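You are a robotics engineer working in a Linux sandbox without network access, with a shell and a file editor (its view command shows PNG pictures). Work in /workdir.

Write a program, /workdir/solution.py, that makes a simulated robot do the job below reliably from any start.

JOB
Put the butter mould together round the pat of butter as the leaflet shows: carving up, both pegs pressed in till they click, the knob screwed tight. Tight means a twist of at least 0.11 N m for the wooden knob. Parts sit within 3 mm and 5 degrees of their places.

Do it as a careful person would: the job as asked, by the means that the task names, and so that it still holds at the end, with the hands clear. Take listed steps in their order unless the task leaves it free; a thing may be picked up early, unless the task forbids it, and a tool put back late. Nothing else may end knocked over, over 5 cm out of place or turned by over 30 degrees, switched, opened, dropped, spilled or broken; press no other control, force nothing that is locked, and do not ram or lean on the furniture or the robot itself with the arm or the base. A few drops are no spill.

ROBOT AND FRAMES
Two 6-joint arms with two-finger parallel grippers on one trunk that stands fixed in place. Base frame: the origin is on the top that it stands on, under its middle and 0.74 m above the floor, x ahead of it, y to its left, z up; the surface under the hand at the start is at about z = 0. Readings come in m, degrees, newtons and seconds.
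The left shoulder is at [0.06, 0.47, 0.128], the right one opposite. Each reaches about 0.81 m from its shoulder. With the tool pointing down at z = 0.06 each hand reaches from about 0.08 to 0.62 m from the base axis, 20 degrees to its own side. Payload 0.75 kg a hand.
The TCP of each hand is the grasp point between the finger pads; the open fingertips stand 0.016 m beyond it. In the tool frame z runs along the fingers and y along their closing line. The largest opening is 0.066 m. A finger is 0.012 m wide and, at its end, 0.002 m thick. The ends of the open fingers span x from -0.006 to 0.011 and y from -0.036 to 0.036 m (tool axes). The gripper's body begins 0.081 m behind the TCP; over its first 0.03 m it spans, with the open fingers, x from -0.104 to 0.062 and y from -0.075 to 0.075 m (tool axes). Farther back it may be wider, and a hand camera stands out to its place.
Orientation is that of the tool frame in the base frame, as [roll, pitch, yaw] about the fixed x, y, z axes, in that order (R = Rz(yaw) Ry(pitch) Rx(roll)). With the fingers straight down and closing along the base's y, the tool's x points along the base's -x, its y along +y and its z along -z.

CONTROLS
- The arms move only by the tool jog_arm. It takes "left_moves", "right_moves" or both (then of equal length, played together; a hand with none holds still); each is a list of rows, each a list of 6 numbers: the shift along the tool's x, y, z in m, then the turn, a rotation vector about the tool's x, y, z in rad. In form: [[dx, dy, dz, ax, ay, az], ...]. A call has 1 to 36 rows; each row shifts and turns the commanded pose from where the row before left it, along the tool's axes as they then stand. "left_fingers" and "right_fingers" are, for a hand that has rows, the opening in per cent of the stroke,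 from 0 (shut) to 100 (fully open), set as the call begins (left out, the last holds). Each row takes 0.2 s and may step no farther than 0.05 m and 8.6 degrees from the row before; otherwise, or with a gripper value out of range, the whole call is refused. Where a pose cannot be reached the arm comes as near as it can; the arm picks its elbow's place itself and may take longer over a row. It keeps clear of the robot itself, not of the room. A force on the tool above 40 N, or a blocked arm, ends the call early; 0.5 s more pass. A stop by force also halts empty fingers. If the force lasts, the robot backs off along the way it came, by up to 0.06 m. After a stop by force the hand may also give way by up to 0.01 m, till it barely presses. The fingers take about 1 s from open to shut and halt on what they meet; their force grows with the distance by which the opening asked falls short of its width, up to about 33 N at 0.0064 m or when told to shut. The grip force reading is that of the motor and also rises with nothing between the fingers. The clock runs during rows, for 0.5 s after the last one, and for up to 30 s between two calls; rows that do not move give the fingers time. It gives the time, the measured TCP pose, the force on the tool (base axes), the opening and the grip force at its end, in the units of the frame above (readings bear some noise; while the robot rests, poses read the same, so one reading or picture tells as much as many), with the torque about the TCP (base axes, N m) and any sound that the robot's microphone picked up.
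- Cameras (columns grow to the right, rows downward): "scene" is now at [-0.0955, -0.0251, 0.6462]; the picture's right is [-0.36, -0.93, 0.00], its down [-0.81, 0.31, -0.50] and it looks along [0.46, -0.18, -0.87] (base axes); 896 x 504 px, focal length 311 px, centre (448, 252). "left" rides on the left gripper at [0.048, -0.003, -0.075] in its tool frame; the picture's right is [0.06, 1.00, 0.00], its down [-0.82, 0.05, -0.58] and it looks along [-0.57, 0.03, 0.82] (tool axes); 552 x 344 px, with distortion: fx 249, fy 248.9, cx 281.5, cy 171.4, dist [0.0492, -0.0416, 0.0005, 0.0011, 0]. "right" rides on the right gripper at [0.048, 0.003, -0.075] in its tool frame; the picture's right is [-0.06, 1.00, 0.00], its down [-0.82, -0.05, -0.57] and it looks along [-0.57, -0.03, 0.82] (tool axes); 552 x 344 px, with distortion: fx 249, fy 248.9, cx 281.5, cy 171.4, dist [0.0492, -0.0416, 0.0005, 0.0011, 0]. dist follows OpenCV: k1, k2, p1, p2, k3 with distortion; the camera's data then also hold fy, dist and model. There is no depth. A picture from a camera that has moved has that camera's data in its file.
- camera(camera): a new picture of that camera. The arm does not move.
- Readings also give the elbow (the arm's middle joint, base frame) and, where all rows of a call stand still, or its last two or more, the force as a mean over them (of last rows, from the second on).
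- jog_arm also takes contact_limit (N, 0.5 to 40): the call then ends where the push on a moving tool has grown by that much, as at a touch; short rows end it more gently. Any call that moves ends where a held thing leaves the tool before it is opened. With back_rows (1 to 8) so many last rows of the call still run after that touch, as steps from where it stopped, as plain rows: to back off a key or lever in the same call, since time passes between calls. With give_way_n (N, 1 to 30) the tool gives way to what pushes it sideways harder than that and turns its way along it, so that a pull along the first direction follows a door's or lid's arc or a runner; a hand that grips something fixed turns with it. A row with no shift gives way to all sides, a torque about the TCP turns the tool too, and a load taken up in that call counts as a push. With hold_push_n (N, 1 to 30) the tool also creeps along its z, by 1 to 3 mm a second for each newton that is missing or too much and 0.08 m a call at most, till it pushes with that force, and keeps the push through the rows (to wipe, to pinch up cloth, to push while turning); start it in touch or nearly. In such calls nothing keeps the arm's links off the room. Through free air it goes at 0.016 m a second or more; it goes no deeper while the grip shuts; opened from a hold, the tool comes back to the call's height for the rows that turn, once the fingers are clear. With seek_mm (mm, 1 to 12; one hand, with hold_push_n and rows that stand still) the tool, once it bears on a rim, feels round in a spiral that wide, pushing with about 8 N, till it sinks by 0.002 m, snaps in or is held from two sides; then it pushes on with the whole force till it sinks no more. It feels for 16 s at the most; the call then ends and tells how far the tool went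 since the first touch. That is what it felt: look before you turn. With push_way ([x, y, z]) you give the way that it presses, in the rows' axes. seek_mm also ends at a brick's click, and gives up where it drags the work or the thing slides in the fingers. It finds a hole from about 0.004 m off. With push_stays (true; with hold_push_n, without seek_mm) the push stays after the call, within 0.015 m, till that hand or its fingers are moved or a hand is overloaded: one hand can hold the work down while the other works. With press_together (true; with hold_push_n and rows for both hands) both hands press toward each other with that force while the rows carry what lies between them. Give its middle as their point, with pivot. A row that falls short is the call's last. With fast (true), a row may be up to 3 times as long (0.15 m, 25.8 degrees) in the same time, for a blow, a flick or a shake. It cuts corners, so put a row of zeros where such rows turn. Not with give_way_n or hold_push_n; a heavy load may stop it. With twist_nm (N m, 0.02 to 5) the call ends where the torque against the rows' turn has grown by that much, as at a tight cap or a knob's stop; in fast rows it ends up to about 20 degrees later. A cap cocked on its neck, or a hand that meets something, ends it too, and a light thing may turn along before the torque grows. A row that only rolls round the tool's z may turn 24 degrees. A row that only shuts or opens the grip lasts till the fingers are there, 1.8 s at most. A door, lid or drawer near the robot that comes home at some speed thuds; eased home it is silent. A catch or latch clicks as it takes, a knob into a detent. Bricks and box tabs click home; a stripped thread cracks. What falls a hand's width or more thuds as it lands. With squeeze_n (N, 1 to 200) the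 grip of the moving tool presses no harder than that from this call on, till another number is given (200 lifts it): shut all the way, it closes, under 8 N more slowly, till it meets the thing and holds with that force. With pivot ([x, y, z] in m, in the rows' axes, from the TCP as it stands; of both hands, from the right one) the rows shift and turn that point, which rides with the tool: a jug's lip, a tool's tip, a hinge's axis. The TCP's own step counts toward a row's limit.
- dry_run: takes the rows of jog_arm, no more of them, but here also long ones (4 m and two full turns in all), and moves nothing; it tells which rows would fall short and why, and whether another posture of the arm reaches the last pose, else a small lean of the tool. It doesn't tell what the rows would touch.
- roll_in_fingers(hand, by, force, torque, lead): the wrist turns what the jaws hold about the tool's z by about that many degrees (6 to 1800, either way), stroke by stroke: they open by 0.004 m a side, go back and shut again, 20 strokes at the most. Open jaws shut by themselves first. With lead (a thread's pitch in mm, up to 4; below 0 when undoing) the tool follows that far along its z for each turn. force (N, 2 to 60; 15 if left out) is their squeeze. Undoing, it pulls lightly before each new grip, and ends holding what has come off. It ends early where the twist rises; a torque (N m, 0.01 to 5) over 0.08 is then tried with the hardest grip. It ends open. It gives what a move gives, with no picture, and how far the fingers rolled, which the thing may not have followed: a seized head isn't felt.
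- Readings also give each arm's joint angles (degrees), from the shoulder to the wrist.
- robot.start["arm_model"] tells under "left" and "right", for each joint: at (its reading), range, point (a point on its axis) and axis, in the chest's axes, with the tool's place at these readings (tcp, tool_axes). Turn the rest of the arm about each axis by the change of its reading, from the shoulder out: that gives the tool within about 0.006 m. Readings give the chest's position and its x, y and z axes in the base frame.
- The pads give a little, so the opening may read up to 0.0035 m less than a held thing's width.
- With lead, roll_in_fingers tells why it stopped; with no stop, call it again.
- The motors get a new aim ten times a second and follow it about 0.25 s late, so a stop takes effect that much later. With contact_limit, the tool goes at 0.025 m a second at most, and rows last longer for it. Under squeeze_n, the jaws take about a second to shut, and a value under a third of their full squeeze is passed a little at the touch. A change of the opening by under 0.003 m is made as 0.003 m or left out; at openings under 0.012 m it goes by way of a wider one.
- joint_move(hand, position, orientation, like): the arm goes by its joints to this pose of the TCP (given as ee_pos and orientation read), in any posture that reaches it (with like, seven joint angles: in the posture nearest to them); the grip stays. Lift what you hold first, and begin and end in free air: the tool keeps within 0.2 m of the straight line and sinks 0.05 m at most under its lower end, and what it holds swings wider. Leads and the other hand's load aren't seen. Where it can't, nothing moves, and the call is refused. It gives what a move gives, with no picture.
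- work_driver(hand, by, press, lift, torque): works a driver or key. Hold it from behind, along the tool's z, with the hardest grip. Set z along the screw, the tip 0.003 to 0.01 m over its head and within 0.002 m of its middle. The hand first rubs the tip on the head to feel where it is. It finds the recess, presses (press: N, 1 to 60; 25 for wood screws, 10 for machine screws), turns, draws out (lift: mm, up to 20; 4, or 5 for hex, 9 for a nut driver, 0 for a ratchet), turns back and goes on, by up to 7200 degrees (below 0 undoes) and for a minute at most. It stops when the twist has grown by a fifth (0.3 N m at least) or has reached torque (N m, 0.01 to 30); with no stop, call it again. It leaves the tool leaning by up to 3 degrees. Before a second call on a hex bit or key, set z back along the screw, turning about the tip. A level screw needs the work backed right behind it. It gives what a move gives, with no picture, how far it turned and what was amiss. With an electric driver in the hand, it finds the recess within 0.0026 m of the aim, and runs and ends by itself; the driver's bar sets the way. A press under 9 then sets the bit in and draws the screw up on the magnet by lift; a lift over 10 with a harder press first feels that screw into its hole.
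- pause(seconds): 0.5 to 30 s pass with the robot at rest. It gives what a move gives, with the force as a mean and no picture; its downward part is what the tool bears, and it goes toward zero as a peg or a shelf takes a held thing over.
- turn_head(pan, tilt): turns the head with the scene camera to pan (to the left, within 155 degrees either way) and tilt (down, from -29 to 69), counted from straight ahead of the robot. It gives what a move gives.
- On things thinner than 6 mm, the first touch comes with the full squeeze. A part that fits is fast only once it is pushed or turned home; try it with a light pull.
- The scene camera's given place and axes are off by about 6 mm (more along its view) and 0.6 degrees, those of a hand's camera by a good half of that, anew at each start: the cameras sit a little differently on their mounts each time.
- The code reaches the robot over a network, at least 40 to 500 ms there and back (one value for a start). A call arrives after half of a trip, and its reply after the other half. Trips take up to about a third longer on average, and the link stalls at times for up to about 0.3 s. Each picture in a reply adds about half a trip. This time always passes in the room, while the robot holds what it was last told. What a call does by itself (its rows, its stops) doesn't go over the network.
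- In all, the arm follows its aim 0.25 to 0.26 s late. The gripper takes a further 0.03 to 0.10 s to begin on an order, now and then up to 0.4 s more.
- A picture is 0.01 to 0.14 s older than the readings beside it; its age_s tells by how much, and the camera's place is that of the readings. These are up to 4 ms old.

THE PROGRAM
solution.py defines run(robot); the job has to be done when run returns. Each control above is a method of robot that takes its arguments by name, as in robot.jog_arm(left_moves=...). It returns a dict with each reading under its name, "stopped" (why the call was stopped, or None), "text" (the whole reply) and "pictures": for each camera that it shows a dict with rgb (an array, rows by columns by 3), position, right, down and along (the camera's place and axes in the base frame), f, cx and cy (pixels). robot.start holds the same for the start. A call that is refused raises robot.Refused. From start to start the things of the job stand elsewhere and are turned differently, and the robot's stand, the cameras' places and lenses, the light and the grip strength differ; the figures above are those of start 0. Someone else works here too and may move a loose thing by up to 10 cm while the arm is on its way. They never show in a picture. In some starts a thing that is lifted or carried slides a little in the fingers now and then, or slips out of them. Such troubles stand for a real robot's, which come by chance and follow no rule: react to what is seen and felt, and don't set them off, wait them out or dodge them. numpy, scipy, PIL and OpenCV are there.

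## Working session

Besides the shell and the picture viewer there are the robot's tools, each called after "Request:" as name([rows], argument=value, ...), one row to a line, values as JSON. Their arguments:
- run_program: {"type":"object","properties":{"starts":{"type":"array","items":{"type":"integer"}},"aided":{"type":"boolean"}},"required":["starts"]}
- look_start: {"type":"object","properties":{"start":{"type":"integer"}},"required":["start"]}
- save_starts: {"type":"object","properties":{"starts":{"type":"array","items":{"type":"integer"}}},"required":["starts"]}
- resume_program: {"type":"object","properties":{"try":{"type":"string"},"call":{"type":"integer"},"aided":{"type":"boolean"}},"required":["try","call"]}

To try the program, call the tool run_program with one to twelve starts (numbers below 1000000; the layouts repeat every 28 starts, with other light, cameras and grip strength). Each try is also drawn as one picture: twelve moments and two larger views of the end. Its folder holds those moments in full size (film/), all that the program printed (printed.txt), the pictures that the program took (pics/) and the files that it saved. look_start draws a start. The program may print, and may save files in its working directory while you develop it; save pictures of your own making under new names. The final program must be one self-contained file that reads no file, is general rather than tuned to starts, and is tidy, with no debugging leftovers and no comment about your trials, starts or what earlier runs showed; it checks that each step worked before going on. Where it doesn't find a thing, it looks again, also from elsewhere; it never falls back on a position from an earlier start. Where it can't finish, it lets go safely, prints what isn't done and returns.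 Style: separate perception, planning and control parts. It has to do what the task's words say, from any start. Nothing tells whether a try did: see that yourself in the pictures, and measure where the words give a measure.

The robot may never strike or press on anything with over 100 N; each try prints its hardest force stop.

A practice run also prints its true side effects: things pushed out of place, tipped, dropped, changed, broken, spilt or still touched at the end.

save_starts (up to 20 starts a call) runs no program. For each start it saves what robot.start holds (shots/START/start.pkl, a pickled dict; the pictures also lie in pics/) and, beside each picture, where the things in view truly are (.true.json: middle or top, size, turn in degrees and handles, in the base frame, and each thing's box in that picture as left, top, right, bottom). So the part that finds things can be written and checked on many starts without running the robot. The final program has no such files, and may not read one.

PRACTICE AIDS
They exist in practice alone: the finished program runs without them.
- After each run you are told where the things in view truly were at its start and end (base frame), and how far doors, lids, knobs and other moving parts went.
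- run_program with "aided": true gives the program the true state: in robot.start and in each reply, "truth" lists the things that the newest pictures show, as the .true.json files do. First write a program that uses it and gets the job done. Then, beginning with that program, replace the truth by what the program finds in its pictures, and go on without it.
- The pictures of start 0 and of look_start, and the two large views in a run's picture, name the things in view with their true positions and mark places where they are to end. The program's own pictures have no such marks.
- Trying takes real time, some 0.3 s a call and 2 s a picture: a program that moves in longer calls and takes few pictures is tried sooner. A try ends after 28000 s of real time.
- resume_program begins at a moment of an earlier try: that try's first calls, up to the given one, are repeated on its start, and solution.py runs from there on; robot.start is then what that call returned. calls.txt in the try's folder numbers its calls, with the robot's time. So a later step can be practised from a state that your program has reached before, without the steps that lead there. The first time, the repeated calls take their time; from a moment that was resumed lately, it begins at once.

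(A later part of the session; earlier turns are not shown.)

```bash
cd /workdir && cat src/h_job.py
```

```text
class Mover:
    """Moves the arms about, takes parts, passes them on and lets them go."""

    def __init__(self, world, arms, observer, planner):
        self.world, self.arms, self.observer, self.planner = world, arms, observer, planner

    def go(self, arm, goal, **options):
        """Goes through free air; an idle arm that is in the way moves off first."""
        other, (points, room) = self.planner.other(arm), self.planner.load(arm)
        if not other.part and clearance(carry(goal, points), room, self.planner.beside(arm)) < 0.015:
            self.park(other)
        arm.follow(self.planner.path(arm, goal), **options)

    def park(self, arm):
        goal = frame(np.diag([-1.0, 1, -1]), [0.3, arm.kinematics.shoulder[1], 0.27])
        if self.world.board is None:
            arm.anchor()
            arm.follow(np.linspace(arm.kinematics.solve(arm.tool), arm.kinematics.solve(goal), 10))
        elif apart(arm.tool, goal)[0] > 0.03:
            self.go(arm, goal)

    def aim(self, arm, part, grasp):
        tool = self.planner.pick(arm, part, grasp)[1]
        if tool is None:
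            raise Trouble(f"the {part.kind} cannot be gripped as planned")
        return tool

    def approach(self, arm, part, grasp):
        """Brings the open fingers round a part; returns the pose that they were sent to."""
        self.go(arm, self.planner.view(arm, part.pose[:3, 3], self.aim(arm, part, grasp)), opening=grasp.opening)
        guesses = None if part.propped else rests_near(part.shape, part.pose, self.world.board)
        self.observer.spot(arm, part, 16 * MM, 0.4, guesses)
        self.go(arm, backed(self.aim(arm, part, grasp), 0.035))
        for back in (0.012, 0):
            self.observer.spot(arm, part, 6 * MM, 0.5)
            tool = self.aim(arm, part, grasp)
            arm.settle(backed(tool, back), spread([1, 1, 2] if back else [0.8, 0.8, 1.2], 0.5), 3)
        return tool

    def shut(self, arm, part, grasp, tool, squeeze=FULL_SQUEEZE):
        """Shuts the fingers on the part; `tool` is the pose that they were sent to."""
        arm.part, arm.grip = part, inverse(arm.tool) @ part.pose
        arm.taken = Grasp(inverse(part.pose) @ tool, grasp.width)
        arm.fingers(0, squeeze_n=BUTTER_SQUEEZE if part.kind == "butter" else squeeze)
        dbg("shut", arm.opening / MM, "miss", difference(inverse(arm.grip), arm.taken.tool) / spread(1, 1))
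        if not arm.holds():
            arm.part = None
            arm.fingers(grasp.opening)
            raise Trouble(f"the fingers did not close on the {part.kind} as they should")
        part.holder = arm

    def fetch(self, arm, part, grasp):
        """Takes a part from where it lies and lifts it clear."""
        self.shut(arm, part, grasp, self.approach(arm, part, grasp))
        arm.reach(shifted(arm.tool, Z * (self.planner.lift_of(part, part.pose) + 0.01)))
        part.propped = False
        if not arm.holds():
            raise Trouble(f"the {part.kind} did not stay in the fingers")
        self.observer.in_hand(arm)

    def let_go(self, arm):
        part = arm.part
        arm.trace([arm.tool])
        part.pose = arm.tool @ arm.grip
        arm.fingers(FULL_OPENING if part.kind == "butter" else arm.taken.release)
        part.holder = None if part.holder is arm else part.holder
        arm.part = None
        arm.reach(backed(arm.tool, 0.035))

    def recover(self, arm):
        """After a mishap: finds out whether the hand still holds its part, and draws it clear."""
        arm.wait(1.5)
        part = arm.part
        if part and not arm.holds():
            arm.part = None
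            part.holder = next((other for other in self.arms if other.part is part), None)
            part.doubted = part.holder is None
        if arm.part and part.seat is not None:
            self.let_go(arm)
        elif arm.part:
            arm.reach(shifted(arm.tool, Z * self.planner.lift_of(part, arm.tool @ arm.grip)), 3 * MM)
            part.propped = False
        elif hand_clearance(arm.tool, arm.opening, self.planner.obstacles() + self.planner.beside(arm), 0.05) < 0.05:
            arm.reach(backed(arm.tool, 0.035))

    def hand_over(self, giver, taker, grasp):
        part = giver.part
        pose = self.planner.meeting(giver, giver.grasp(), taker, grasp)[1]
        if pose is None:
            raise Trouble(f"the {part.kind} cannot be passed on")
        self.go(giver, pose @ inverse(giver.grip))
        self.observer.in_hand(giver, 8 * MM)
        part.pose = giver.tool @ giver.grip
        self.go(taker, backed(part.pose @ grasp.tool, 0.06), opening=grasp.opening + 6 * MM)
        for reach, back in ((12 * MM, 0.025), (5 * MM, 0)):
            self.observer.spot(taker, part, reach, 0.45)
            taker.settle(backed(part.pose @ grasp.tool, back), spread(1.2, 0.5), 3)
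        self.shut(taker, part, grasp, part.pose @ grasp.tool)
        self.let_go(giver)
        if not taker.holds():
            raise Trouble(f"the {part.kind} did not stay in the fingers")
        self.park(giver)
        self.observer.in_hand(taker, 6 * MM)

    def put_down(self, arm, stop):
        """Stands the held part on the table."""
        if arm.part.shape.profile is not None:
            stop = self.planner.pick(arm, arm.part, arm.grasp(), stop)[1] @ arm.grip
        self.go(arm, shifted(stop, Z * 0.025) @ inverse(arm.grip))
        self.observer.in_hand(arm, 8 * MM)
        arm.reach(shifted(stop, -Z * 2 * MM) @ inverse(arm.grip), 3 * MM)
        dbg("put down", difference(arm.tool @ arm.grip, stop) / spread(1, 1))
        self.let_go(arm)

    def give_up(self, arm):
        """Sets down whatever the hand holds, on free ground if it gets there."""
        with contextlib.suppress(Trouble):
            stops = self.planner.free_spots(arm.part, (arm.tool @ arm.grip)[:3, :3])
            stop = next((stop for stop in stops if strain(arm, stop @ inverse(arm.grip)) < 6), None)
            if stop is not None:
                self.go(arm, shifted(stop, Z * 0.025) @ inverse(arm.grip))
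        points, room = self.planner.load(arm)
        things, drop = self.planner.obstacles(), 0
        while clearance(carry(shifted(arm.tool, -Z * drop), points), 0 * room, things) > 0:
            drop += MM
        arm.reach(shifted(arm.tool, -Z * drop), 3 * MM)
        self.let_go(arm)


class Fitter:
    """Brings a held part into its place in the mould. Places are poses in the base's frame."""

    def __init__(self, world, observer, planner, mover):
        self.world, self.observer, self.planner, self.mover = world, observer, planner, mover

    def standing(self, arm, place):
        """The held part's pose in its place's frame."""
        return inverse(self.world.base.pose @ place) @ arm.tool @ arm.grip

    def tool_for(self, arm, place, pose):
        return self.world.base.pose @ place @ pose @ inverse(arm.grip)

    def sight(self, arm, place, slack=3 * MM):
        if not arm.holds():
            raise Trouble(f"the {arm.part.kind} did not stay in the fingers")
        self.observer.sight(arm, self.planner.other(arm), slack)
        dbg("stands", difference(self.standing(arm, place), np.eye(4)) / spread(1, 1))
        return self.standing(arm, place)

    def hover(self, arm, seat):
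        """Brings the held part over its seat and the free arm's camera to it; returns the part's place."""
        planner, part = self.planner, arm.part
        place = planner.put(arm, part, arm.grasp(), seat)[1]
        if place is None:
            raise Trouble(f"the {part.kind} cannot be put in as it is held")
        poses = [frame(position=Z * ENTRY[part.kind]), np.eye(4)]
        for mouth in MOUTHS[part.kind][:1]:
            poses[:0] = [mouth.pose(planner.corners(arm, inverse(arm.grip), place, mouth)[0][1], 0)]
        if part.kind == "knob":
            poses += [at(0, 0, 0, yaw) for yaw in span(SWEEP, 35)]
        tools = [self.tool_for(arm, place, pose) for pose in poses]
        self.mover.go(arm, shifted(tools[0], Z * HOVER))
        self.mover.go(planner.other(arm), planner.watch(arm, tools), opening=FULL_OPENING)
        self.sight(arm, place, 12 * MM)
        return place

    def feed(self, arm, place, poses, step=1.5):
        """Takes the held part slowly through poses in its place's frame."""
        tools = [self.tool_for(arm, place, pose) for pose in poses]
        arm.trace([tool for a, b in zip(tools, tools[1:]) for tool in line(a, b, step * MM, 1.5 * DEG)])

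    def enter(self, arm, place, mouth):
        """Feeds the held part into an opening, corner first."""
        signs = self.planner.corners(arm, inverse(arm.grip), place, mouth)[0][1]
        for dip, inset in ((2, 1), (2.4, 1.4), (2.4, 0.7), (3, 1), (1.5, 1.4), (3, 1.8)):
            arm.reach(self.tool_for(arm, place, mouth.pose(signs, -5 * MM, 1, -inset)), 3 * MM)
            self.sight(arm, place)
            for depth, within in ((-3, spread([1.2, 1.2, 1.5], 0.6)), (dip, spread([1.8, 1.8, 0.8], 1))):
                start = mouth.pose(signs, depth * MM, 1, -inset)
                arm.settle(self.tool_for(arm, place, start), within, 3)
            for poses, corners in zip(mouth.way_in(signs, dip * MM), ([signs], mouth.choices)):
                self.feed(arm, place, [start] + poses)
                start, standing = poses[-1], self.sight(arm, place)
                sunk = min(mouth.sunk(corner, standing) for corner in corners)
                wanted = min(mouth.sunk(signs, start), mouth.height)
                dbg("sunk", sunk / MM, "of", wanted / MM)
                if sunk < max(0.45 * wanted, wanted - 4.5 * MM):
                    break
            else:
                return
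            arm.trim = np.zeros(6)
            arm.reach(shifted(arm.tool, Z * (mouth.sunk(signs, standing) + 5 * MM)), 3 * MM)
        raise Trouble(f"the {arm.part.kind} finds no way in")

    def lay_on(self, arm, place):
        """Lowers the held part squarely on to its place."""
        arm.reach(self.tool_for(arm, place, at(0, 0, 8)), 3 * MM)
        self.sight(arm, place)
        arm.settle(self.tool_for(arm, place, at(0, 0, 5)), spread([0.6, 0.6, 1.5], 0.5))
        self.feed(arm, place, [at(0, 0, 5), at(0, 0, -1.5)], 1)

    def drop_into(self, arm, place, rim, depth, lift):
        """Feeds the held peg straight into a hole; heights are over its place, in millimetres."""
        for x, y in [(0, 0), (0, 0), (1, 0), (-1, 0), (0, 1), (0, -1), (1, 1), (-1, -1)]:
            arm.reach(self.tool_for(arm, place, at(0, 0, rim + lift)), 3 * MM)
            self.sight(arm, place, 5 * MM)
            arm.settle(self.tool_for(arm, place, at(x, y, rim + 3.5)), spread([0.7, 0.7, 1.5], 0.5), 3)
            self.feed(arm, place, [at(x, y, rim + 3.5), at(x, y, rim - depth)])
            height = self.standing(arm, place)[2, 3] / MM
            dbg("peg", (x, y), difference(self.standing(arm, place), np.eye(4)) / spread(1, 1), arm.force)
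            if height < rim - 0.45 * depth:
                return
        raise Trouble("the peg finds no way in")

    def press_home(self, arm, place):
        """Pushes on the peg's head with the shut fingertips till it clicks."""
        rotation, top = arm.tool[:3, :3], (self.world.base.pose @ place)[:3, 3]
        tips = np.array([FINGER_TIP, FINGER_HEEL]) * [1, 0, 1] @ rotation.T
        head = frame(rotation, top - np.average(tips, 0, np.exp((tips[:, 2].min() - tips[:, 2]) / (1.5 * MM))))
        for _ in range(3):
            if arm.clicked():
                return
            arm.reach(shifted(head, Z * 0.025))
            arm.fingers(0)
            arm.settle(shifted(head, Z * 8 * MM), spread([1, 1, 1.5], 0.5))
            arm.reach(shifted(head, Z * 3.5 * MM), 2 * MM)
            for force in range(9, 31, 3):
                arm.press(shifted(head, Z * 3.5 * MM), [force - 4.5, force - 3, force - 1.5, force][2 * (force > 9):])
                dbg("press", force, arm.force, difference(arm.tool, head) / spread(1, 1), arm.heard)
                if arm.clicked():
                    break
            arm.reach(shifted(head, Z * 0.03))
        if not arm.clicked():
            raise Trouble("the peg does not click")

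    def stroke(self, arm, place, height, start, end, orbit=0):
        """The tool poses that turn the knob from one angle to another, clockwise from above for a growing one."""
        angles = np.linspace(start, end, int(abs(end - start) / 8) + 2)[1:]
        return [self.tool_for(arm, place, at(orbit * np.cos(angle / 20), orbit * np.sin(angle / 20), height, -angle))
                for angle in angles]

    def catch_thread(self, arm, place):
        """Starts the held knob on its stud, and pulls lightly to see the plate come along."""
        knob, plate, angle = arm.part, self.world.of_kind("plate")[0], 0
        for orbit in (0, 1.5, 2.5, 1.5):
            arm.trace(self.stroke(arm, place, 14, angle, -SWEEP))
            self.sight(arm, place)
            arm.settle(self.tool_for(arm, place, at(0, 0, 9, SWEEP)), spread([0.7, 0.7, 1.5], 0.5), 3)
            self.feed(arm, place, [at(0, 0, 9, SWEEP), at(0, 0, 4, SWEEP)], 1)
            arm.screw(self.stroke(arm, place, 3, -SWEEP, SWEEP, orbit), 1.5)
            knob.seat, angle = place, SWEEP
            arm.reach(self.tool_for(arm, place, at(0, 0, 14, -angle)), 2 * MM)
            dbg("lifted", difference(self.standing(arm, place), np.eye(4)) / spread(1, 1))
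            if self.observer.risen(plate, 10 * MM):
                return self.feed(arm, place, [at(0, 0, 14, -angle), at(0, 0, 3, -angle)])
            knob.seat = None
        raise Trouble("the knob does not catch its thread")

    def spin(self, arm, place, height, idle):
        """Turns the knob for one stroke or till it is snug, which it returns; notes the twists of free turning."""
        for angle in range(-SWEEP, SWEEP, SWEEP // 2):
            if arm.screw(self.stroke(arm, place, height, angle, angle + SWEEP // 2), twist_nm=SNUG) or arm.twist > SNUG:
                return True
            idle.append(arm.twist)
        return False

    def wrench(self, arm, place, height, idle):
        """Turns the snug knob on in small steps, till it has twice taken a tight twist; returns the twists."""
        twists = [0, 0]
        for angle in range(-SWEEP, 48 - SWEEP, 6):
            if sorted(twists)[-2] < TIGHT:
                arm.screw(self.stroke(arm, place, height, angle, angle + 6))
                twists.append(arm.twist - np.median(idle))
        dbg("twists", np.array(twists), "idle", np.array(idle))
        return sorted(twists)

    def tighten(self):
        """Screws the started knob down stroke by stroke, till it is tight."""
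        knob, grasp = self.world.of_kind("knob")[0], grasps_of("knob")[0]
        arm = min(self.planner.arms, key=lambda arm: self.planner.pick(arm, knob, grasp)[0])
        self.mover.park(self.planner.other(arm))
        tool = self.mover.approach(arm, knob, grasp)
        place = inverse(self.world.base.pose) @ tool @ inverse(grasp.tool)
        proud = np.clip((place[2, 3] - knob.seat[2, 3]) / MM, 0, 5)
        squeeze, idle, snug = SCREWING_SQUEEZE, [0.04], False
        for count in range(16):
            arm.grip, height = inverse(grasp.tool), -min(0.85 * count, proud)
            arm.fingers(grasp.width + 9 * MM)
            angle = -np.arctan2(*self.standing(arm, place)[1::-1, 0]) / DEG
            arm.trace(self.stroke(arm, place, height, angle, -SWEEP))
            self.mover.shut(arm, knob, grasp, tool, squeeze)
            arm.grip = inverse(grasp.tool)
            dbg("stroke", count, snug, angle, proud, arm.opening / MM, self.standing(arm, place)[:3, 3] / MM)
            if not snug:
                snug = self.spin(arm, place, height, idle)
                continue
            twists = self.wrench(arm, place, height, idle)
            if twists[-2] >= TIGHT:
                self.mover.let_go(arm)
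                return self.check(arm, knob, knob.seat)
            snug = twists[-3] > SNUG / 2
            squeeze = FULL_SQUEEZE if snug else squeeze
        raise Trouble("the knob does not get tight")

    def check(self, arm, part, place):
        """Makes sure that a part that has been let go sits in its place, looking from afar if need be."""
        for again in (False, True):
            if again:
                self.mover.go(arm, self.planner.view(arm, part.pose[:3, 3]), opening=FULL_OPENING)
            try:
                part.pose = self.observer.inspect(arm, self.planner.other(arm), part, place)
            except Trouble:
                continue
            seat = inverse(self.world.base.pose) @ part.pose
            corners = box_points(part.shape.bounds, 1)[1::2]
            miss = np.abs(carry(seat, corners) - carry(place, corners)).max(0)
            dbg("SEATED", part.kind, difference(seat, place) / spread(1, 1), miss / MM)
            if np.all(miss < np.array(SEATED.get(part.kind, (3, 3, 3.5))) * MM):
                part.seat = seat if part.kind == "butter" else place
                part.pose = self.world.base.pose @ part.seat
                return
        raise Trouble(f"the {part.kind} does not sit in its place")

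    def fit(self, arm, seat):
        part = arm.part
        place = self.hover(arm, seat)
        arm.heard = ""
        for mouth in MOUTHS[part.kind]:
            self.enter(arm, place, mouth)
        if part.kind == "end":
            arm.reach(self.tool_for(arm, place, frame(position=Z * LET_GO["end"])), 3 * MM)
        elif part.kind == "butter":
            self.lay_on(arm, place)
        elif part.kind == "peg":
            self.drop_into(arm, place, 81, 8, 6)
            self.drop_into(arm, place, 13, 10, 32)
        elif part.kind == "knob":
            self.catch_thread(arm, place)
        part.propped = True
        self.mover.let_go(arm)
        if part.kind == "peg":
            self.press_home(arm, place)
        if part.kind != "knob":
            self.check(arm, part, place)


class Job:
    """Takes the steps of the leaflet in turn."""

    STEPS = ["block", "butter", "side", "side", "end", "end", "yoke", "yoke", "peg", "peg", "plate", "knob"]
    ATTEMPTS = 5

    # Tilt, lean and spin of the hand for the views that calibrate an arm.
    CALIBRATION_VIEWS = [(15, 0, 0), (35, -20, 50), (5, 20, 110), (30, 22, -50), (10, -22, -110), (45, 0, 0),
                         (0, 0, 50), (25, 0, -25)]

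    def __init__(self, robot):
        self.robot, self.world = robot, World()
        self.arms = [Arm(robot, "left"), Arm(robot, "right")]
        self.observer, self.planner = Observer(self.world, self.arms), Planner(self.world, self.arms)
        self.mover = Mover(self.world, self.arms, self.observer, self.planner)
        self.fitter = Fitter(self.world, self.observer, self.planner, self.mover)

    def survey(self):
        """Looks over the table, from other places too as long as a part is missing."""
        for arm in self.arms:
            self.mover.park(arm)
        for pan in (0, 25, -25):
            self.robot.turn_head(pan=pan, tilt=58)
            self.observer.take_stock(self.observer.scene(self.robot.camera(camera="scene")["pictures"]["scene"]))
            if all(part.pose is not None for part in self.world.parts):
                return

    def calibrate(self):
        """Learns each arm's errors from views of the base, which must stay where it is meanwhile."""
        world, start = self.world, self.robot.start
        self.survey()
        if world.base.pose is None:
            raise Trouble("the base is nowhere to be seen")
        surveyed = world.base.pose = levelled(world.base.pose, BASE_TOP)
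        for arm in self.arms:
            arm.calibration = Calibration(arm.name, arm.kinematics)
        for arm in self.arms:
            arm.calibration.fit_mount(start["pictures"][arm.name], start[arm.name + "_opening"])
            for view in self.CALIBRATION_VIEWS:
                goal = aimed(arm, world.base.pose[:3, 3], *view, 0.26)
                if strain(arm, goal) < 6 and len(arm.calibration.views) < 6:
                    self.mover.go(arm, goal)
                    self.observer.calibration_view(arm, surveyed)
            self.mover.park(arm)
        calibrated = world.base.pose
        world.move_all(calibrated @ inverse(surveyed))
        self.survey()
        if world.base.pose is not calibrated or min(len(arm.calibration.views) for arm in self.arms) < 3:
            raise Trouble("the hands' cameras do not see the base where it was")

    def take(self, kind):
        """Gets a part into the hand that will seat it; returns that arm and the seat."""
        for _ in range(3):
            parts = [arm.part for arm in self.arms if arm.part]
            if not parts:
                self.survey()
                parts = [part for part in self.world.of_kind(kind) if part.seat is None and part.pose is not None]
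            if not parts:
                raise Trouble(f"the {kind} is nowhere to be seen")
            route = self.planner.route(parts, self.world.open_seats(kind))
            dbg("ROUTE", kind, route.cost, *[f"{a.name} {g.tool[2, 2]:.2f}" for a, g in route.holds], route.stop is not None)
            arm, grasp = route.holds[0]
            if not arm.part:
                self.mover.fetch(arm, route.part, grasp)
            for taker, grasp in route.holds[1:]:
                self.mover.hand_over(arm, taker, grasp)
                arm = taker
            if route.stop is None:
                return arm, route.seat
            self.mover.put_down(arm, route.stop)
        raise Trouble(f"the {kind} does not get any nearer to its place")

    def seat(self, kind):
        if self.world.open_seats(kind):
            self.fitter.fit(*self.take(kind))
        if kind == "knob":
            self.fitter.tighten()

    def persist(self, action, *arguments):
        """Does something, and after a mishap takes it up afresh."""
        for attempt in range(self.ATTEMPTS):
            try:
                for arm in self.arms if attempt else ():
                    self.mover.recover(arm)
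                return action(*arguments)
            except (Trouble, self.robot.Refused) as trouble:
                print(f"Mishap: {trouble}.")
                dbg("MISHAP", trouble)
        raise Trouble("too many mishaps")

    def clear_hands(self):
        for arm in self.arms:
            with contextlib.suppress(Trouble, self.robot.Refused):
                self.mover.recover(arm)
                if arm.part:
                    self.mover.give_up(arm)
                self.mover.park(arm)

    def work(self):
        left = list(self.STEPS)
        with contextlib.suppress(Trouble):
            self.persist(self.calibrate)
            while left:
                self.persist(self.seat, left[0])
                dbg("DONE", left[0])
                left.pop(0)
        self.clear_hands()
        print(f"Not done: {', '.join(left)}." if left else "The mould is together and its knob is tight.")


def run(robot):
    Job(robot).work()
```

Request:
run_program(starts=[38,40,41,43,45,48,50,54,35,36,37,33])

```text
start 38: the program ran to its end; ended at 1510 s after 739 calls; force stops 0; side effects: none; picture: runs/050_start38/film.png
truly, at the start (base frame, m): butter mould base middle [0.313, -0.041, 0.022], turned -19.0 degrees; carved print block middle [0.288, 0.377, 0.018], turned -53.0 degrees; butter pat middle [0.375, 0.184, 0.034], turned -91.0 degrees; grooved side board middle [0.414, -0.251, 0.052], turned -91.0 degrees; grooved side board middle [0.478, -0.252, 0.052], turned -91.0 degrees; end board middle [0.287, -0.176, 0.043], turned -91.0 degrees; end board middle [0.286, -0.224, 0.043], turned -91.0 degrees; clamp yoke middle [0.267, -0.42, 0.023], turned 54.0 degrees; clamp yoke middle [0.219, -0.202, 0.029], turned -2.0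 degrees; press plate middle [0.475, 0.183, 0.022], turned -91.0 degrees; locking peg middle [0.459, 0.012, 0.06], turned -91.0 degrees; locking peg middle [0.458, -0.044, 0.06], turned -91.0 degrees; wooden knob middle [0.358, 0.283, 0.028], turned 72.0 degrees; work board middle [0.373, -0.016, 0.024], turned -91.0 degrees; butter mould leaflet middle [0.645, 0.26, 0.133], turned -90.0 degrees
truly, at the end (base frame, m): butter mould base middle [0.313, -0.041, 0.022], turned -19.0 degrees; grooved side board middle [0.301, -0.075, 0.058], turned -20.0 degrees; grooved side board middle [0.324, -0.007, 0.058], turned 160.0 degrees; end board middle [0.261, -0.023, 0.063], turned -19.0 degrees; end board middle [0.364, -0.058, 0.063], turned -19.0 degrees; clamp yoke middle [0.381, -0.065, 0.083], turned 160.0 degrees; clamp yoke middle [0.244, -0.016, 0.083], turned -20.0 degrees; press plate middle [0.312, -0.041, 0.09], turned 159.0 degrees; locking peg middle [0.381, -0.065, 0.068], turned -87.0 degrees; locking peg middle [0.243, -0.017, 0.068], turned -87.0 degrees; wooden knob middle [0.312, -0.041, 0.11], turned 41.0 degrees; butter mould leaflet middle [0.645, 0.26, 0.133], turned -90.0 degrees
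Mishap: the knob is not where it was.
ALL DONE
[last call 739 real 1266]

start 40: the program ran to its end; ended at 445 s after 244 calls; force stops 0; side effects: none; picture: runs/050_start40/film.png
truly, at the start (base frame, m): butter mould base middle [0.257, 0.079, 0.022], turned -73.0 degrees; carved print block middle [0.224, 0.434, 0.018], turned -88.0 degrees; butter pat middle [0.33, 0.29, 0.034], turned -90.0 degrees; grooved side board middle [0.373, -0.145, 0.052], turned -90.0 degrees; grooved side board middle [0.437, -0.145, 0.052], turned -90.0 degrees; end board middle [0.245, -0.071, 0.043], turned -90.0 degrees; end board middle [0.245, -0.119, 0.043], turned -90.0 degrees; clamp yoke middle [0.144, -0.188, 0.023], turned 59.0 degrees; clamp yoke middle [0.164, -0.293, 0.023], turned -21.0 degrees; press plate middle [0.433, 0.214, 0.022], turned 73.0 degrees; locking peg middle [0.415, 0.118, 0.06], turned -90.0 degrees; locking peg middle [0.415, 0.062, 0.06], turned -90.0 degrees; wooden knob middle [0.409, 0.429, 0.028], turned 48.0 degrees; work board middle [0.33, 0.09, 0.024], turned -90.0 degrees; butter mould leaflet middle [0.599, 0.349, 0.133], turned -91.0 degrees
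truly, at the end (base frame, m): butter mould base middle [0.258, 0.078, 0.022], turned -73.0 degrees; carved print block middle [0.258, 0.078, 0.034], turned -73.0 degrees; butter pat middle [0.258, 0.077, 0.06], turned -73.0 degrees; grooved side board middle [0.224, 0.067, 0.058], turned -73.0 degrees; grooved side board middle [0.437, -0.144, 0.052], turned -90.0 degrees; end board middle [0.245, -0.071, 0.043], turned -90.0 degrees; end board middle [0.245, -0.119, 0.043], turned -90.0 degrees; clamp yoke middle [0.144, -0.188, 0.023], turned 59.0 degrees; clamp yoke middle [0.164, -0.293, 0.023], turned -21.0 degrees; press plate middle [0.433, 0.214, 0.022], turned 73.0 degrees; locking peg middle [0.415, 0.118, 0.06], turned -90.0 degrees; locking peg middle [0.415, 0.062, 0.06], turned -90.0 degrees; wooden knob middle [0.409, 0.429, 0.028], turned 48.0 degrees; work board middle [0.33, 0.09, 0.024], turned -90.0 degrees; butter mould leaflet middle [0.599, 0.349, 0.133], turned -91.0 degrees
Mishap: the left arm was stopped: stopped in row 7 (left hand): the held thing left the tool; the commanded pose is now the measured one.
Mishap: the side cannot be gripped as planned.
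Mishap: the side is not where it was.
Mishap: the side cannot be gripped as planned.
Mishap: the side is not where it was.
EXC Trouble('too many mishaps') ['persist:2220']
[last call 242 real 418]

start 41: the program ran to its end; ended at 1547 s after 736 calls; force stops 0; side effects: none; picture: runs/050_start41/film.png
truly, at the start (base frame, m): butter mould base middle [0.315, 0.003, 0.022], turned 1.0 degrees; carved print block middle [0.212, 0.2, 0.016], turned -166.0 degrees; butter pat middle [0.343, 0.12, 0.033], turned 5.0 degrees; grooved side board middle [0.423, -0.245, 0.052], turned -90.0 degrees; grooved side board middle [0.487, -0.245, 0.052], turned -90.0 degrees; end board middle [0.295, -0.171, 0.043], turned -90.0 degrees; end board middle [0.295, -0.219, 0.043], turned -90.0 degrees; clamp yoke middle [0.221, -0.369, 0.023], turned -12.0 degrees; clamp yoke middle [0.184, -0.177, 0.023], turned -111.0 degrees; press plate middle [0.48, 0.19, 0.022], turned -90.0 degrees; locking peg middle [0.465, 0.018, 0.06], turned -90.0 degrees; locking peg middle [0.465, -0.038, 0.06], turned -90.0 degrees; wooden knob middle [0.307, 0.252, 0.028], turned -147.0 degrees; work board middle [0.38, -0.01, 0.024], turned -90.0 degrees; butter mould leaflet middle [0.645, 0.26, 0.133], turned -90.0 degrees
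truly, at the end (base frame, m): butter mould base middle [0.315, 0.004, 0.022], turned 1.0 degrees; grooved side board middle [0.315, 0.04, 0.058], turned -180.0 degrees; grooved side board middle [0.315, -0.032, 0.058], turned 0.0 degrees; end board middle [0.369, 0.004, 0.063], turned 0.0 degrees; end board middle [0.261, 0.004, 0.063], turned 0.0 degrees; clamp yoke middle [0.388, 0.004, 0.083], turned -180.0 degrees; clamp yoke middle [0.242, 0.004, 0.083], turned -180.0 degrees; press plate middle [0.315, 0.004, 0.09], turned -1.0 degrees; locking peg middle [0.388, 0.005, 0.068], turned -92.0 degrees; locking peg middle [0.242, 0.004, 0.068], turned -69.0 degrees; wooden knob middle [0.315, 0.004, 0.11], turned 93.0 degrees; butter mould leaflet middle [0.645, 0.26, 0.133], turned -90.0 degrees
ALL DONE
[last call 736 real 1318]

start 43: the program ran to its end; ended at 1163 s after 678 calls; force stops 0; side effects: none; picture: runs/050_start43/film.png
truly, at the start (base frame, m): butter mould base middle [0.31, -0.045, 0.022], turned -90.0 degrees; carved print block middle [0.233, 0.231, 0.018], turned -121.0 degrees; butter pat middle [0.377, 0.155, 0.034], turned -90.0 degrees; grooved side board middle [0.417, -0.28, 0.052], turned -90.0 degrees; grooved side board middle [0.481, -0.281, 0.052], turned -90.0 degrees; end board middle [0.29, -0.206, 0.043], turned -90.0 degrees; end board middle [0.289, -0.254, 0.043], turned -90.0 degrees; clamp yoke middle [0.195, -0.366, 0.023], turned -115.0 degrees; clamp yoke middle [0.169, -0.111, 0.008], turned -48.0 degrees; press plate middle [0.473, 0.119, 0.022], turned 127.0 degrees; locking peg middle [0.461, -0.018, 0.06], turned -90.0 degrees; locking peg middle [0.46, -0.074, 0.06], turned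 -90.0 degrees; wooden knob middle [0.337, 0.245, 0.028], turned -94.0 degrees; work board middle [0.375, -0.045, 0.024], turned -90.0 degrees; butter mould leaflet middle [0.645, 0.21, 0.133], turned -90.0 degrees
truly, at the end (base frame, m): butter mould base middle [0.308, -0.039, 0.022], turned -90.0 degrees; grooved side board middle [0.272, -0.039, 0.058], turned -89.0 degrees; grooved side board middle [0.344, -0.038, 0.058], turned 91.0 degrees; end board middle [0.308, 0.016, 0.063], turned -89.0 degrees; end board middle [0.309, -0.092, 0.063], turned -89.0 degrees; clamp yoke middle [0.309, -0.111, 0.083], turned -89.0 degrees; clamp yoke middle [0.307, 0.034, 0.083], turned 90.0 degrees; press plate middle [0.308, -0.037, 0.09], turned -89.0 degrees; locking peg middle [0.307, 0.034, 0.068], turned -79.0 degrees; locking peg middle [0.308, -0.112, 0.068], turned -77.0 degrees; wooden knob middle [0.337, 0.245, 0.028], turned -94.0 degrees
Mishap: the block is not where it was.
Mishap: the plate does not sit in its place.
Mishap: the plate cannot be gripped as planned.
Mishap: the hands cannot bring the plate to its place.
Mishap: the hands cannot bring the plate to its place.
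EXC Trouble('too many mishaps') ['persist:2220']
[last call 678 real 1070]

start 45: the program ran to its end; ended at 1354 s after 727 calls; force stops 0; side effects: none; picture: runs/050_start45/film.png
truly, at the start (base frame, m): butter mould base middle [0.315, 0.083, 0.022], turned 18.0 degrees; carved print block middle [0.11, 0.188, 0.006], turned 23.0 degrees; butter pat middle [0.38, 0.24, 0.034], turned -90.0 degrees; grooved side board middle [0.423, -0.195, 0.052], turned -90.0 degrees; grooved side board middle [0.487, -0.195, 0.052], turned -90.0 degrees; end board middle [0.295, -0.121, 0.043], turned -90.0 degrees; end board middle [0.295, -0.169, 0.043], turned -90.0 degrees; clamp yoke middle [0.193, -0.228, 0.023], turned 124.0 degrees; clamp yoke middle [0.25, -0.344, 0.023], turned 171.0 degrees; press plate middle [0.48, 0.24, 0.022], turned -90.0 degrees; locking peg middle [0.465, 0.068, 0.06], turned -90.0 degrees; locking peg middle [0.465, 0.012, 0.06], turned -90.0 degrees; wooden knob middle [0.371, 0.35, 0.028], turned -117.0 degrees; work board middle [0.38, 0.04, 0.024], turned -90.0 degrees; butter mould leaflet middle [0.645, 0.31, 0.133], turned -90.0 degrees
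truly, at the end (base frame, m): butter mould base middle [0.315, 0.084, 0.022], turned 18.0 degrees; butter pat middle [0.316, 0.083, 0.06], turned 19.0 degrees; grooved side board middle [0.325, 0.05, 0.058], turned 18.0 degrees; grooved side board middle [0.303, 0.119, 0.058], turned -162.0 degrees; end board middle [0.366, 0.101, 0.063], turned -162.0 degrees; end board middle [0.262, 0.068, 0.063], turned 18.0 degrees; clamp yoke middle [0.245, 0.062, 0.083], turned -162.0 degrees; clamp yoke middle [0.384, 0.106, 0.083], turned -162.0 degrees; press plate middle [0.314, 0.084, 0.09], turned 16.0 degrees; locking peg middle [0.245, 0.062, 0.068], turned -113.0 degrees; locking peg middle [0.384, 0.107, 0.068], turned -93.0 degrees; wooden knob middle [0.314, 0.084, 0.11], turned 140.0 degrees; butter mould leaflet middle [0.645, 0.31, 0.133], turned -90.0 degrees
Mishap: the right arm was stopped: stopped in row 7 (right hand): the held thing left the tool; the commanded pose is now the measured one.
ALL DONE
[last call 727 real 1177]

start 48: the program ran to its end; ended at 1377 s after 758 calls; force stops 0; side effects: none; picture: runs/050_start48/film.png
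truly, at the start (base frame, m): butter mould base middle [0.286, -0.052, 0.022], turned -48.0 degrees; carved print block middle [0.246, 0.267, 0.018], turned -70.0 degrees; butter pat middle [0.366, 0.125, 0.034], turned -92.0 degrees; grooved side board middle [0.396, -0.312, 0.052], turned -92.0 degrees; grooved side board middle [0.46, -0.314, 0.052], turned -92.0 degrees; end board middle [0.27, -0.234, 0.043], turned -92.0 degrees; end board middle [0.269, -0.282, 0.043], turned -92.0 degrees; clamp yoke middle [0.147, -0.302, 0.008], turned -48.0 degrees; clamp yoke middle [0.225, -0.459, 0.023], turned -165.0 degrees; press plate middle [0.463, 0.136, 0.022], turned -151.0 degrees; locking peg middle [0.446, -0.05, 0.06], turned -92.0 degrees; locking peg middle [0.444, -0.106, 0.06], turned -92.0 degrees; wooden knob middle [0.335, 0.313, 0.028], turned -165.0 degrees; work board middle [0.36, -0.075, 0.024], turned -92.0 degrees; butter mould leaflet middle [0.645, 0.21, 0.133], turned -90.0 degrees
truly, at the end (base frame, m): butter mould base middle [0.284, -0.05, 0.022], turned -48.0 degrees; grooved side board middle [0.257, -0.074, 0.058], turned -49.0 degrees; grooved side board middle [0.311, -0.026, 0.058], turned 131.0 degrees; end board middle [0.249, -0.009, 0.063], turned -49.0 degrees; end board middle [0.32, -0.091, 0.063], turned -49.0 degrees; clamp yoke middle [0.236, 0.005, 0.083], turned 131.0 degrees; clamp yoke middle [0.332, -0.105, 0.083], turned -49.0 degrees; press plate middle [0.284, -0.05, 0.09], turned 130.0 degrees; locking peg middle [0.236, 0.005, 0.068], turned -96.0 degrees; locking peg middle [0.332, -0.105, 0.068], turned -117.0 degrees; wooden knob middle [0.284, -0.05, 0.11], turned -135.0 degrees
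ALL DONE
[last call 758 real 1254]

start 50: the program ran to its end; ended at 1647 s after 723 calls; force stops 0; side effects: none; picture: runs/050_start50/film.png
truly, at the start (base frame, m): butter mould base middle [0.312, -0.037, 0.022], turned 93.0 degrees; carved print block middle [0.201, 0.162, 0.012], turned -91.0 degrees; butter pat middle [0.364, 0.155, 0.034], turned -68.0 degrees; grooved side board middle [0.423, -0.295, 0.052], turned -90.0 degrees; grooved side board middle [0.487, -0.295, 0.052], turned -90.0 degrees; end board middle [0.295, -0.221, 0.043], turned -90.0 degrees; end board middle [0.295, -0.269, 0.043], turned -90.0 degrees; clamp yoke middle [0.202, -0.217, 0.017], turned 164.0 degrees; clamp yoke middle [0.214, -0.451, 0.008], turned -158.0 degrees; press plate middle [0.48, 0.14, 0.022], turned -90.0 degrees; locking peg middle [0.465, -0.032, 0.06], turned -90.0 degrees; locking peg middle [0.465, -0.088, 0.06], turned -90.0 degrees; wooden knob middle [0.306, 0.327, 0.028], turned 86.0 degrees; work board middle [0.38, -0.06, 0.024], turned -90.0 degrees; butter mould leaflet middle [0.645, 0.21, 0.133], turned -90.0 degrees
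truly, at the end (base frame, m): butter mould base middle [0.312, -0.038, 0.022], turned 93.0 degrees; grooved side board middle [0.276, -0.039, 0.058], turned -88.0 degrees; grooved side board middle [0.348, -0.036, 0.058], turned 92.0 degrees; end board middle [0.31, 0.017, 0.063], turned -87.0 degrees; end board middle [0.314, -0.092, 0.063], turned -87.0 degrees; clamp yoke middle [0.315, -0.111, 0.083], turned 92.0 degrees; clamp yoke middle [0.309, 0.035, 0.083], turned -88.0 degrees; press plate middle [0.312, -0.038, 0.09], turned 91.0 degrees; locking peg middle [0.309, 0.035, 0.068], turned -54.0 degrees; locking peg middle [0.316, -0.111, 0.068], turned -75.0 degrees; wooden knob middle [0.312, -0.038, 0.11], turned -81.0 degrees
ALL DONE
[last call 723 real 1283]

start 54: the program ran to its end; ended at 1291 s after 707 calls; force stops 0; side effects: none; picture: runs/050_start54/film.png
truly, at the start (base frame, m): butter mould base middle [0.259, 0.002, 0.022], turned -20.0 degrees; carved print block middle [0.191, 0.332, 0.018], turned -67.0 degrees; butter pat middle [0.329, 0.211, 0.034], turned -175.0 degrees; grooved side board middle [0.367, -0.195, 0.052], turned -90.0 degrees; grooved side board middle [0.431, -0.195, 0.052], turned -90.0 degrees; end board middle [0.239, -0.121, 0.043], turned -90.0 degrees; end board middle [0.239, -0.169, 0.043], turned -90.0 degrees; clamp yoke middle [0.149, -0.225, 0.023], turned 106.0 degrees; clamp yoke middle [0.22, -0.38, 0.023], turned -11.0 degrees; press plate middle [0.423, 0.24, 0.022], turned -90.0 degrees; locking peg middle [0.408, 0.068, 0.06], turned -90.0 degrees; locking peg middle [0.408, 0.012, 0.06], turned -90.0 degrees; wooden knob middle [0.288, 0.312, 0.028], turned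 -97.0 degrees; butter mould leaflet middle [0.599, 0.292, 0.133], turned -91.0 degrees; work board middle [0.323, 0.04, 0.024], turned -90.0 degrees
truly, at the end (base frame, m): butter mould base middle [0.258, 0.004, 0.022], turned -20.0 degrees; grooved side board middle [0.246, -0.03, 0.058], turned -21.0 degrees; grooved side board middle [0.271, 0.038, 0.058], turned 159.0 degrees; end board middle [0.208, 0.023, 0.063], turned -20.0 degrees; end board middle [0.309, -0.015, 0.063], turned -21.0 degrees; clamp yoke middle [0.19, 0.029, 0.083], turned 159.0 degrees; clamp yoke middle [0.327, -0.022, 0.083], turned 159.0 degrees; press plate middle [0.258, 0.004, 0.09], turned -22.0 degrees; locking peg middle [0.19, 0.029, 0.068], turned -110.0 degrees; locking peg middle [0.327, -0.022, 0.068], turned -90.0 degrees; wooden knob middle [0.258, 0.004, 0.11], turned 156.0 degrees; butter mould leaflet middle [0.599, 0.292, 0.133], turned -91.0 degrees
ALL DONE
[last call 707 real 1162]

start 35: the program ran to its end; ended at 1322 s after 709 calls; force stops 0; side effects: none; picture: runs/050_start35/film.png
truly, at the start (base frame, m): butter mould base middle [0.315, 0.04, 0.022], turned -90.0 degrees; carved print block middle [0.241, 0.383, 0.018], turned 127.0 degrees; butter pat middle [0.38, 0.24, 0.034], turned -90.0 degrees; grooved side board middle [0.423, -0.195, 0.052], turned -90.0 degrees; grooved side board middle [0.487, -0.195, 0.052], turned -90.0 degrees; end board middle [0.295, -0.121, 0.043], turned -90.0 degrees; end board middle [0.295, -0.169, 0.043], turned -90.0 degrees; clamp yoke middle [0.194, -0.23, 0.017], turned 15.0 degrees; clamp yoke middle [0.217, -0.325, 0.023], turned 107.0 degrees; press plate middle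 [0.479, 0.147, 0.022], turned -135.0 degrees; locking peg middle [0.465, 0.068, 0.06], turned -90.0 degrees; locking peg middle [0.465, 0.012, 0.06], turned -90.0 degrees; wooden knob middle [0.331, 0.44, 0.028], turned -79.0 degrees; work board middle [0.38, 0.04, 0.024], turned -90.0 degrees; butter mould leaflet middle [0.645, 0.31, 0.133], turned -90.0 degrees
truly, at the end (base frame, m): butter mould base middle [0.314, 0.042, 0.022], turned -90.0 degrees; grooved side board middle [0.278, 0.042, 0.058], turned -91.0 degrees; grooved side board middle [0.35, 0.041, 0.058], turned 89.0 degrees; end board middle [0.314, 0.096, 0.063], turned 89.0 degrees; end board middle [0.313, -0.013, 0.063], turned -90.0 degrees; clamp yoke middle [0.315, 0.115, 0.083], turned 89.0 degrees; clamp yoke middle [0.313, -0.031, 0.083], turned 89.0 degrees; press plate middle [0.314, 0.042, 0.09], turned 88.0 degrees; locking peg middle [0.314, 0.115, 0.068], turned -82.0 degrees; locking peg middle [0.313, -0.031, 0.068], turned -101.0 degrees; wooden knob middle [0.314, 0.042, 0.11], turned 169.0 degrees; butter mould leaflet middle [0.645, 0.31, 0.133], turned -90.0 degrees
ALL DONE
[last call 709 real 1150]

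start 36: the program ran to its end; ended at 1743 s after 865 calls; force stops 0; side effects: none; picture: runs/050_start36/film.png
truly, at the start (base frame, m): butter mould base middle [0.315, -0.06, 0.022], turned -90.0 degrees; carved print block middle [0.249, 0.189, 0.018], turned -148.0 degrees; butter pat middle [0.38, 0.14, 0.034], turned -90.0 degrees; grooved side board middle [0.423, -0.295, 0.052], turned -90.0 degrees; grooved side board middle [0.487, -0.295, 0.052], turned -90.0 degrees; end board middle [0.295, -0.221, 0.043], turned -90.0 degrees; end board middle [0.295, -0.269, 0.043], turned -90.0 degrees; clamp yoke middle [0.209, -0.334, 0.023], turned 81.0 degrees; clamp yoke middle [0.228, -0.415, 0.023], turned 101.0 degrees; press plate middle [0.48, 0.14, 0.022], turned -90.0 degrees; locking peg middle [0.465, -0.032, 0.06], turned -90.0 degrees; locking peg middle [0.465, -0.088, 0.06], turned -90.0 degrees; wooden knob middle [0.307, 0.349, 0.028], turned 174.0 degrees; work board middle [0.38, -0.06, 0.024], turned -90.0 degrees; butter mould leaflet middle [0.645, 0.21, 0.133], turned -90.0 degrees
truly, at the end (base frame, m): butter mould base middle [0.373, -0.056, 0.022], turned -87.0 degrees; grooved side board middle [0.336, -0.058, 0.058], turned -88.0 degrees; grooved side board middle [0.408, -0.055, 0.058], turned 92.0 degrees; end board middle [0.37, -0.003, 0.063], turned -88.0 degrees; end board middle [0.374, -0.111, 0.063], turned -88.0 degrees; clamp yoke middle [0.369, 0.016, 0.083], turned -88.0 degrees; clamp yoke middle [0.375, -0.13, 0.083], turned 92.0 degrees; press plate middle [0.372, -0.057, 0.09], turned 91.0 degrees; locking peg middle [0.369, 0.016, 0.068], turned -96.0 degrees; locking peg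 middle [0.375, -0.13, 0.068], turned -94.0 degrees; wooden knob middle [0.372, -0.057, 0.11], turned 0.0 degrees
Mishap: the hands' cameras do not see the base where it was.
Mishap: the hands' cameras do not see the base where it was.
ALL DONE
[last call 865 real 1388]

start 37: the program ran to its end; ended at 1610 s after 733 calls; force stops 0; side effects: none; picture: runs/050_start37/film.png
truly, at the start (base frame, m): butter mould base middle [0.313, -0.079, 0.022], turned -11.0 degrees; carved print block middle [0.195, 0.176, 0.014], turned -55.0 degrees; butter pat middle [0.372, 0.075, 0.034], turned -78.0 degrees; grooved side board middle [0.423, -0.295, 0.052], turned -90.0 degrees; grooved side board middle [0.487, -0.295, 0.052], turned -90.0 degrees; end board middle [0.295, -0.221, 0.043], turned -90.0 degrees; end board middle [0.295, -0.269, 0.043], turned -90.0 degrees; clamp yoke middle [0.297, -0.386, 0.029], turned 70.0 degrees; clamp yoke middle [0.186, -0.27, 0.017], turned -159.0 degrees; press plate middle [0.479, 0.074, 0.022], turned -28.0 degrees; locking peg middle [0.465, -0.032, 0.06], turned -90.0 degrees; locking peg middle [0.465, -0.088, 0.06], turned -90.0 degrees; wooden knob middle [0.357, 0.355, 0.028], turned 21.0 degrees; work board middle [0.38, -0.06, 0.024], turned -90.0 degrees; butter mould leaflet middle [0.65, 0.201, 0.133], turned -91.0 degrees
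truly, at the end (base frame, m): butter mould base middle [0.313, -0.077, 0.022], turned -11.0 degrees; grooved side board middle [0.32, -0.041, 0.058], turned 168.0 degrees; grooved side board middle [0.305, -0.112, 0.058], turned -12.0 degrees; end board middle [0.366, -0.088, 0.063], turned -12.0 degrees; end board middle [0.26, -0.065, 0.063], turned -11.0 degrees; clamp yoke middle [0.241, -0.061, 0.083], turned 168.0 degrees; clamp yoke middle [0.384, -0.092, 0.083], turned 168.0 degrees; press plate middle [0.313, -0.077, 0.09], turned 167.0 degrees; locking peg middle [0.384, -0.091, 0.068], turned -61.0 degrees; locking peg middle [0.241, -0.062, 0.068], turned -41.0 degrees; wooden knob middle [0.313, -0.077, 0.11], turned -153.0 degrees
ALL DONE
[last call 733 real 1288]

start 33: the program ran to its end; ended at 410 s after 207 calls; force stops 0; side effects: none; picture: runs/050_start33/film.png
truly, at the start (base frame, m): butter mould base middle [0.315, -0.01, 0.022], turned -90.0 degrees; carved print block middle [0.217, 0.21, 0.017], turned -18.0 degrees; butter pat middle [0.397, 0.163, 0.034], turned 74.0 degrees; grooved side board middle [0.423, -0.245, 0.052], turned -90.0 degrees; grooved side board middle [0.487, -0.245, 0.052], turned -90.0 degrees; end board middle [0.295, -0.171, 0.043], turned -90.0 degrees; end board middle [0.295, -0.219, 0.043], turned -90.0 degrees; clamp yoke middle [0.3, -0.29, 0.029], turned -90.0 degrees; clamp yoke middle [0.185, -0.152, 0.017], turned 15.0 degrees; press plate middle [0.48, 0.19, 0.022], turned -90.0 degrees; locking peg middle [0.465, 0.018, 0.06], turned -90.0 degrees; locking peg middle [0.465, -0.038, 0.06], turned -90.0 degrees; wooden knob middle [0.428, 0.356, 0.028], turned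 117.0 degrees; work board middle [0.38, -0.01, 0.024], turned -90.0 degrees; butter mould leaflet middle [0.645, 0.259, 0.133], turned -90.0 degrees
truly, at the end (base frame, m): butter mould base middle [0.314, -0.009, 0.022], turned -90.0 degrees; carved print block middle [0.314, -0.009, 0.034], turned -90.0 degrees; butter pat middle [0.313, -0.007, 0.06], turned 90.0 degrees; grooved side board middle [0.39, -0.19, 0.035], turned -93.0 degrees; grooved side board middle [0.278, -0.009, 0.058], turned -90.0 degrees; end board middle [0.295, -0.171, 0.043], turned -90.0 degrees; end board middle [0.295, -0.219, 0.043], turned -90.0 degrees; clamp yoke middle [0.3, -0.29, 0.029], turned -90.0 degrees; clamp yoke middle [0.185, -0.152, 0.017], turned 15.0 degrees; press plate middle [0.48, 0.19, 0.022], turned -90.0 degrees; locking peg middle [0.465, 0.018, 0.06], turned -90.0 degrees; locking peg middle [0.465, -0.038, 0.06], turned -90.0 degrees; wooden knob middle [0.428, 0.356, 0.028], turned 117.0 degrees; butter mould leaflet middle [0.645, 0.259, 0.133], turned -90.0 degrees
Mishap: the right arm was stopped: stopped in row 6 (right hand): the held thing left the tool; the commanded pose is now the measured one.
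Mishap: the hands cannot bring the side to its place.
Mishap: the hands cannot bring the side to its place.
Mishap: the hands cannot bring the side to its place.
Mishap: the hands cannot bring the side to its place.
EXC Trouble('too many mishaps') ['persist:2220']
[last call 207 real 391]
```

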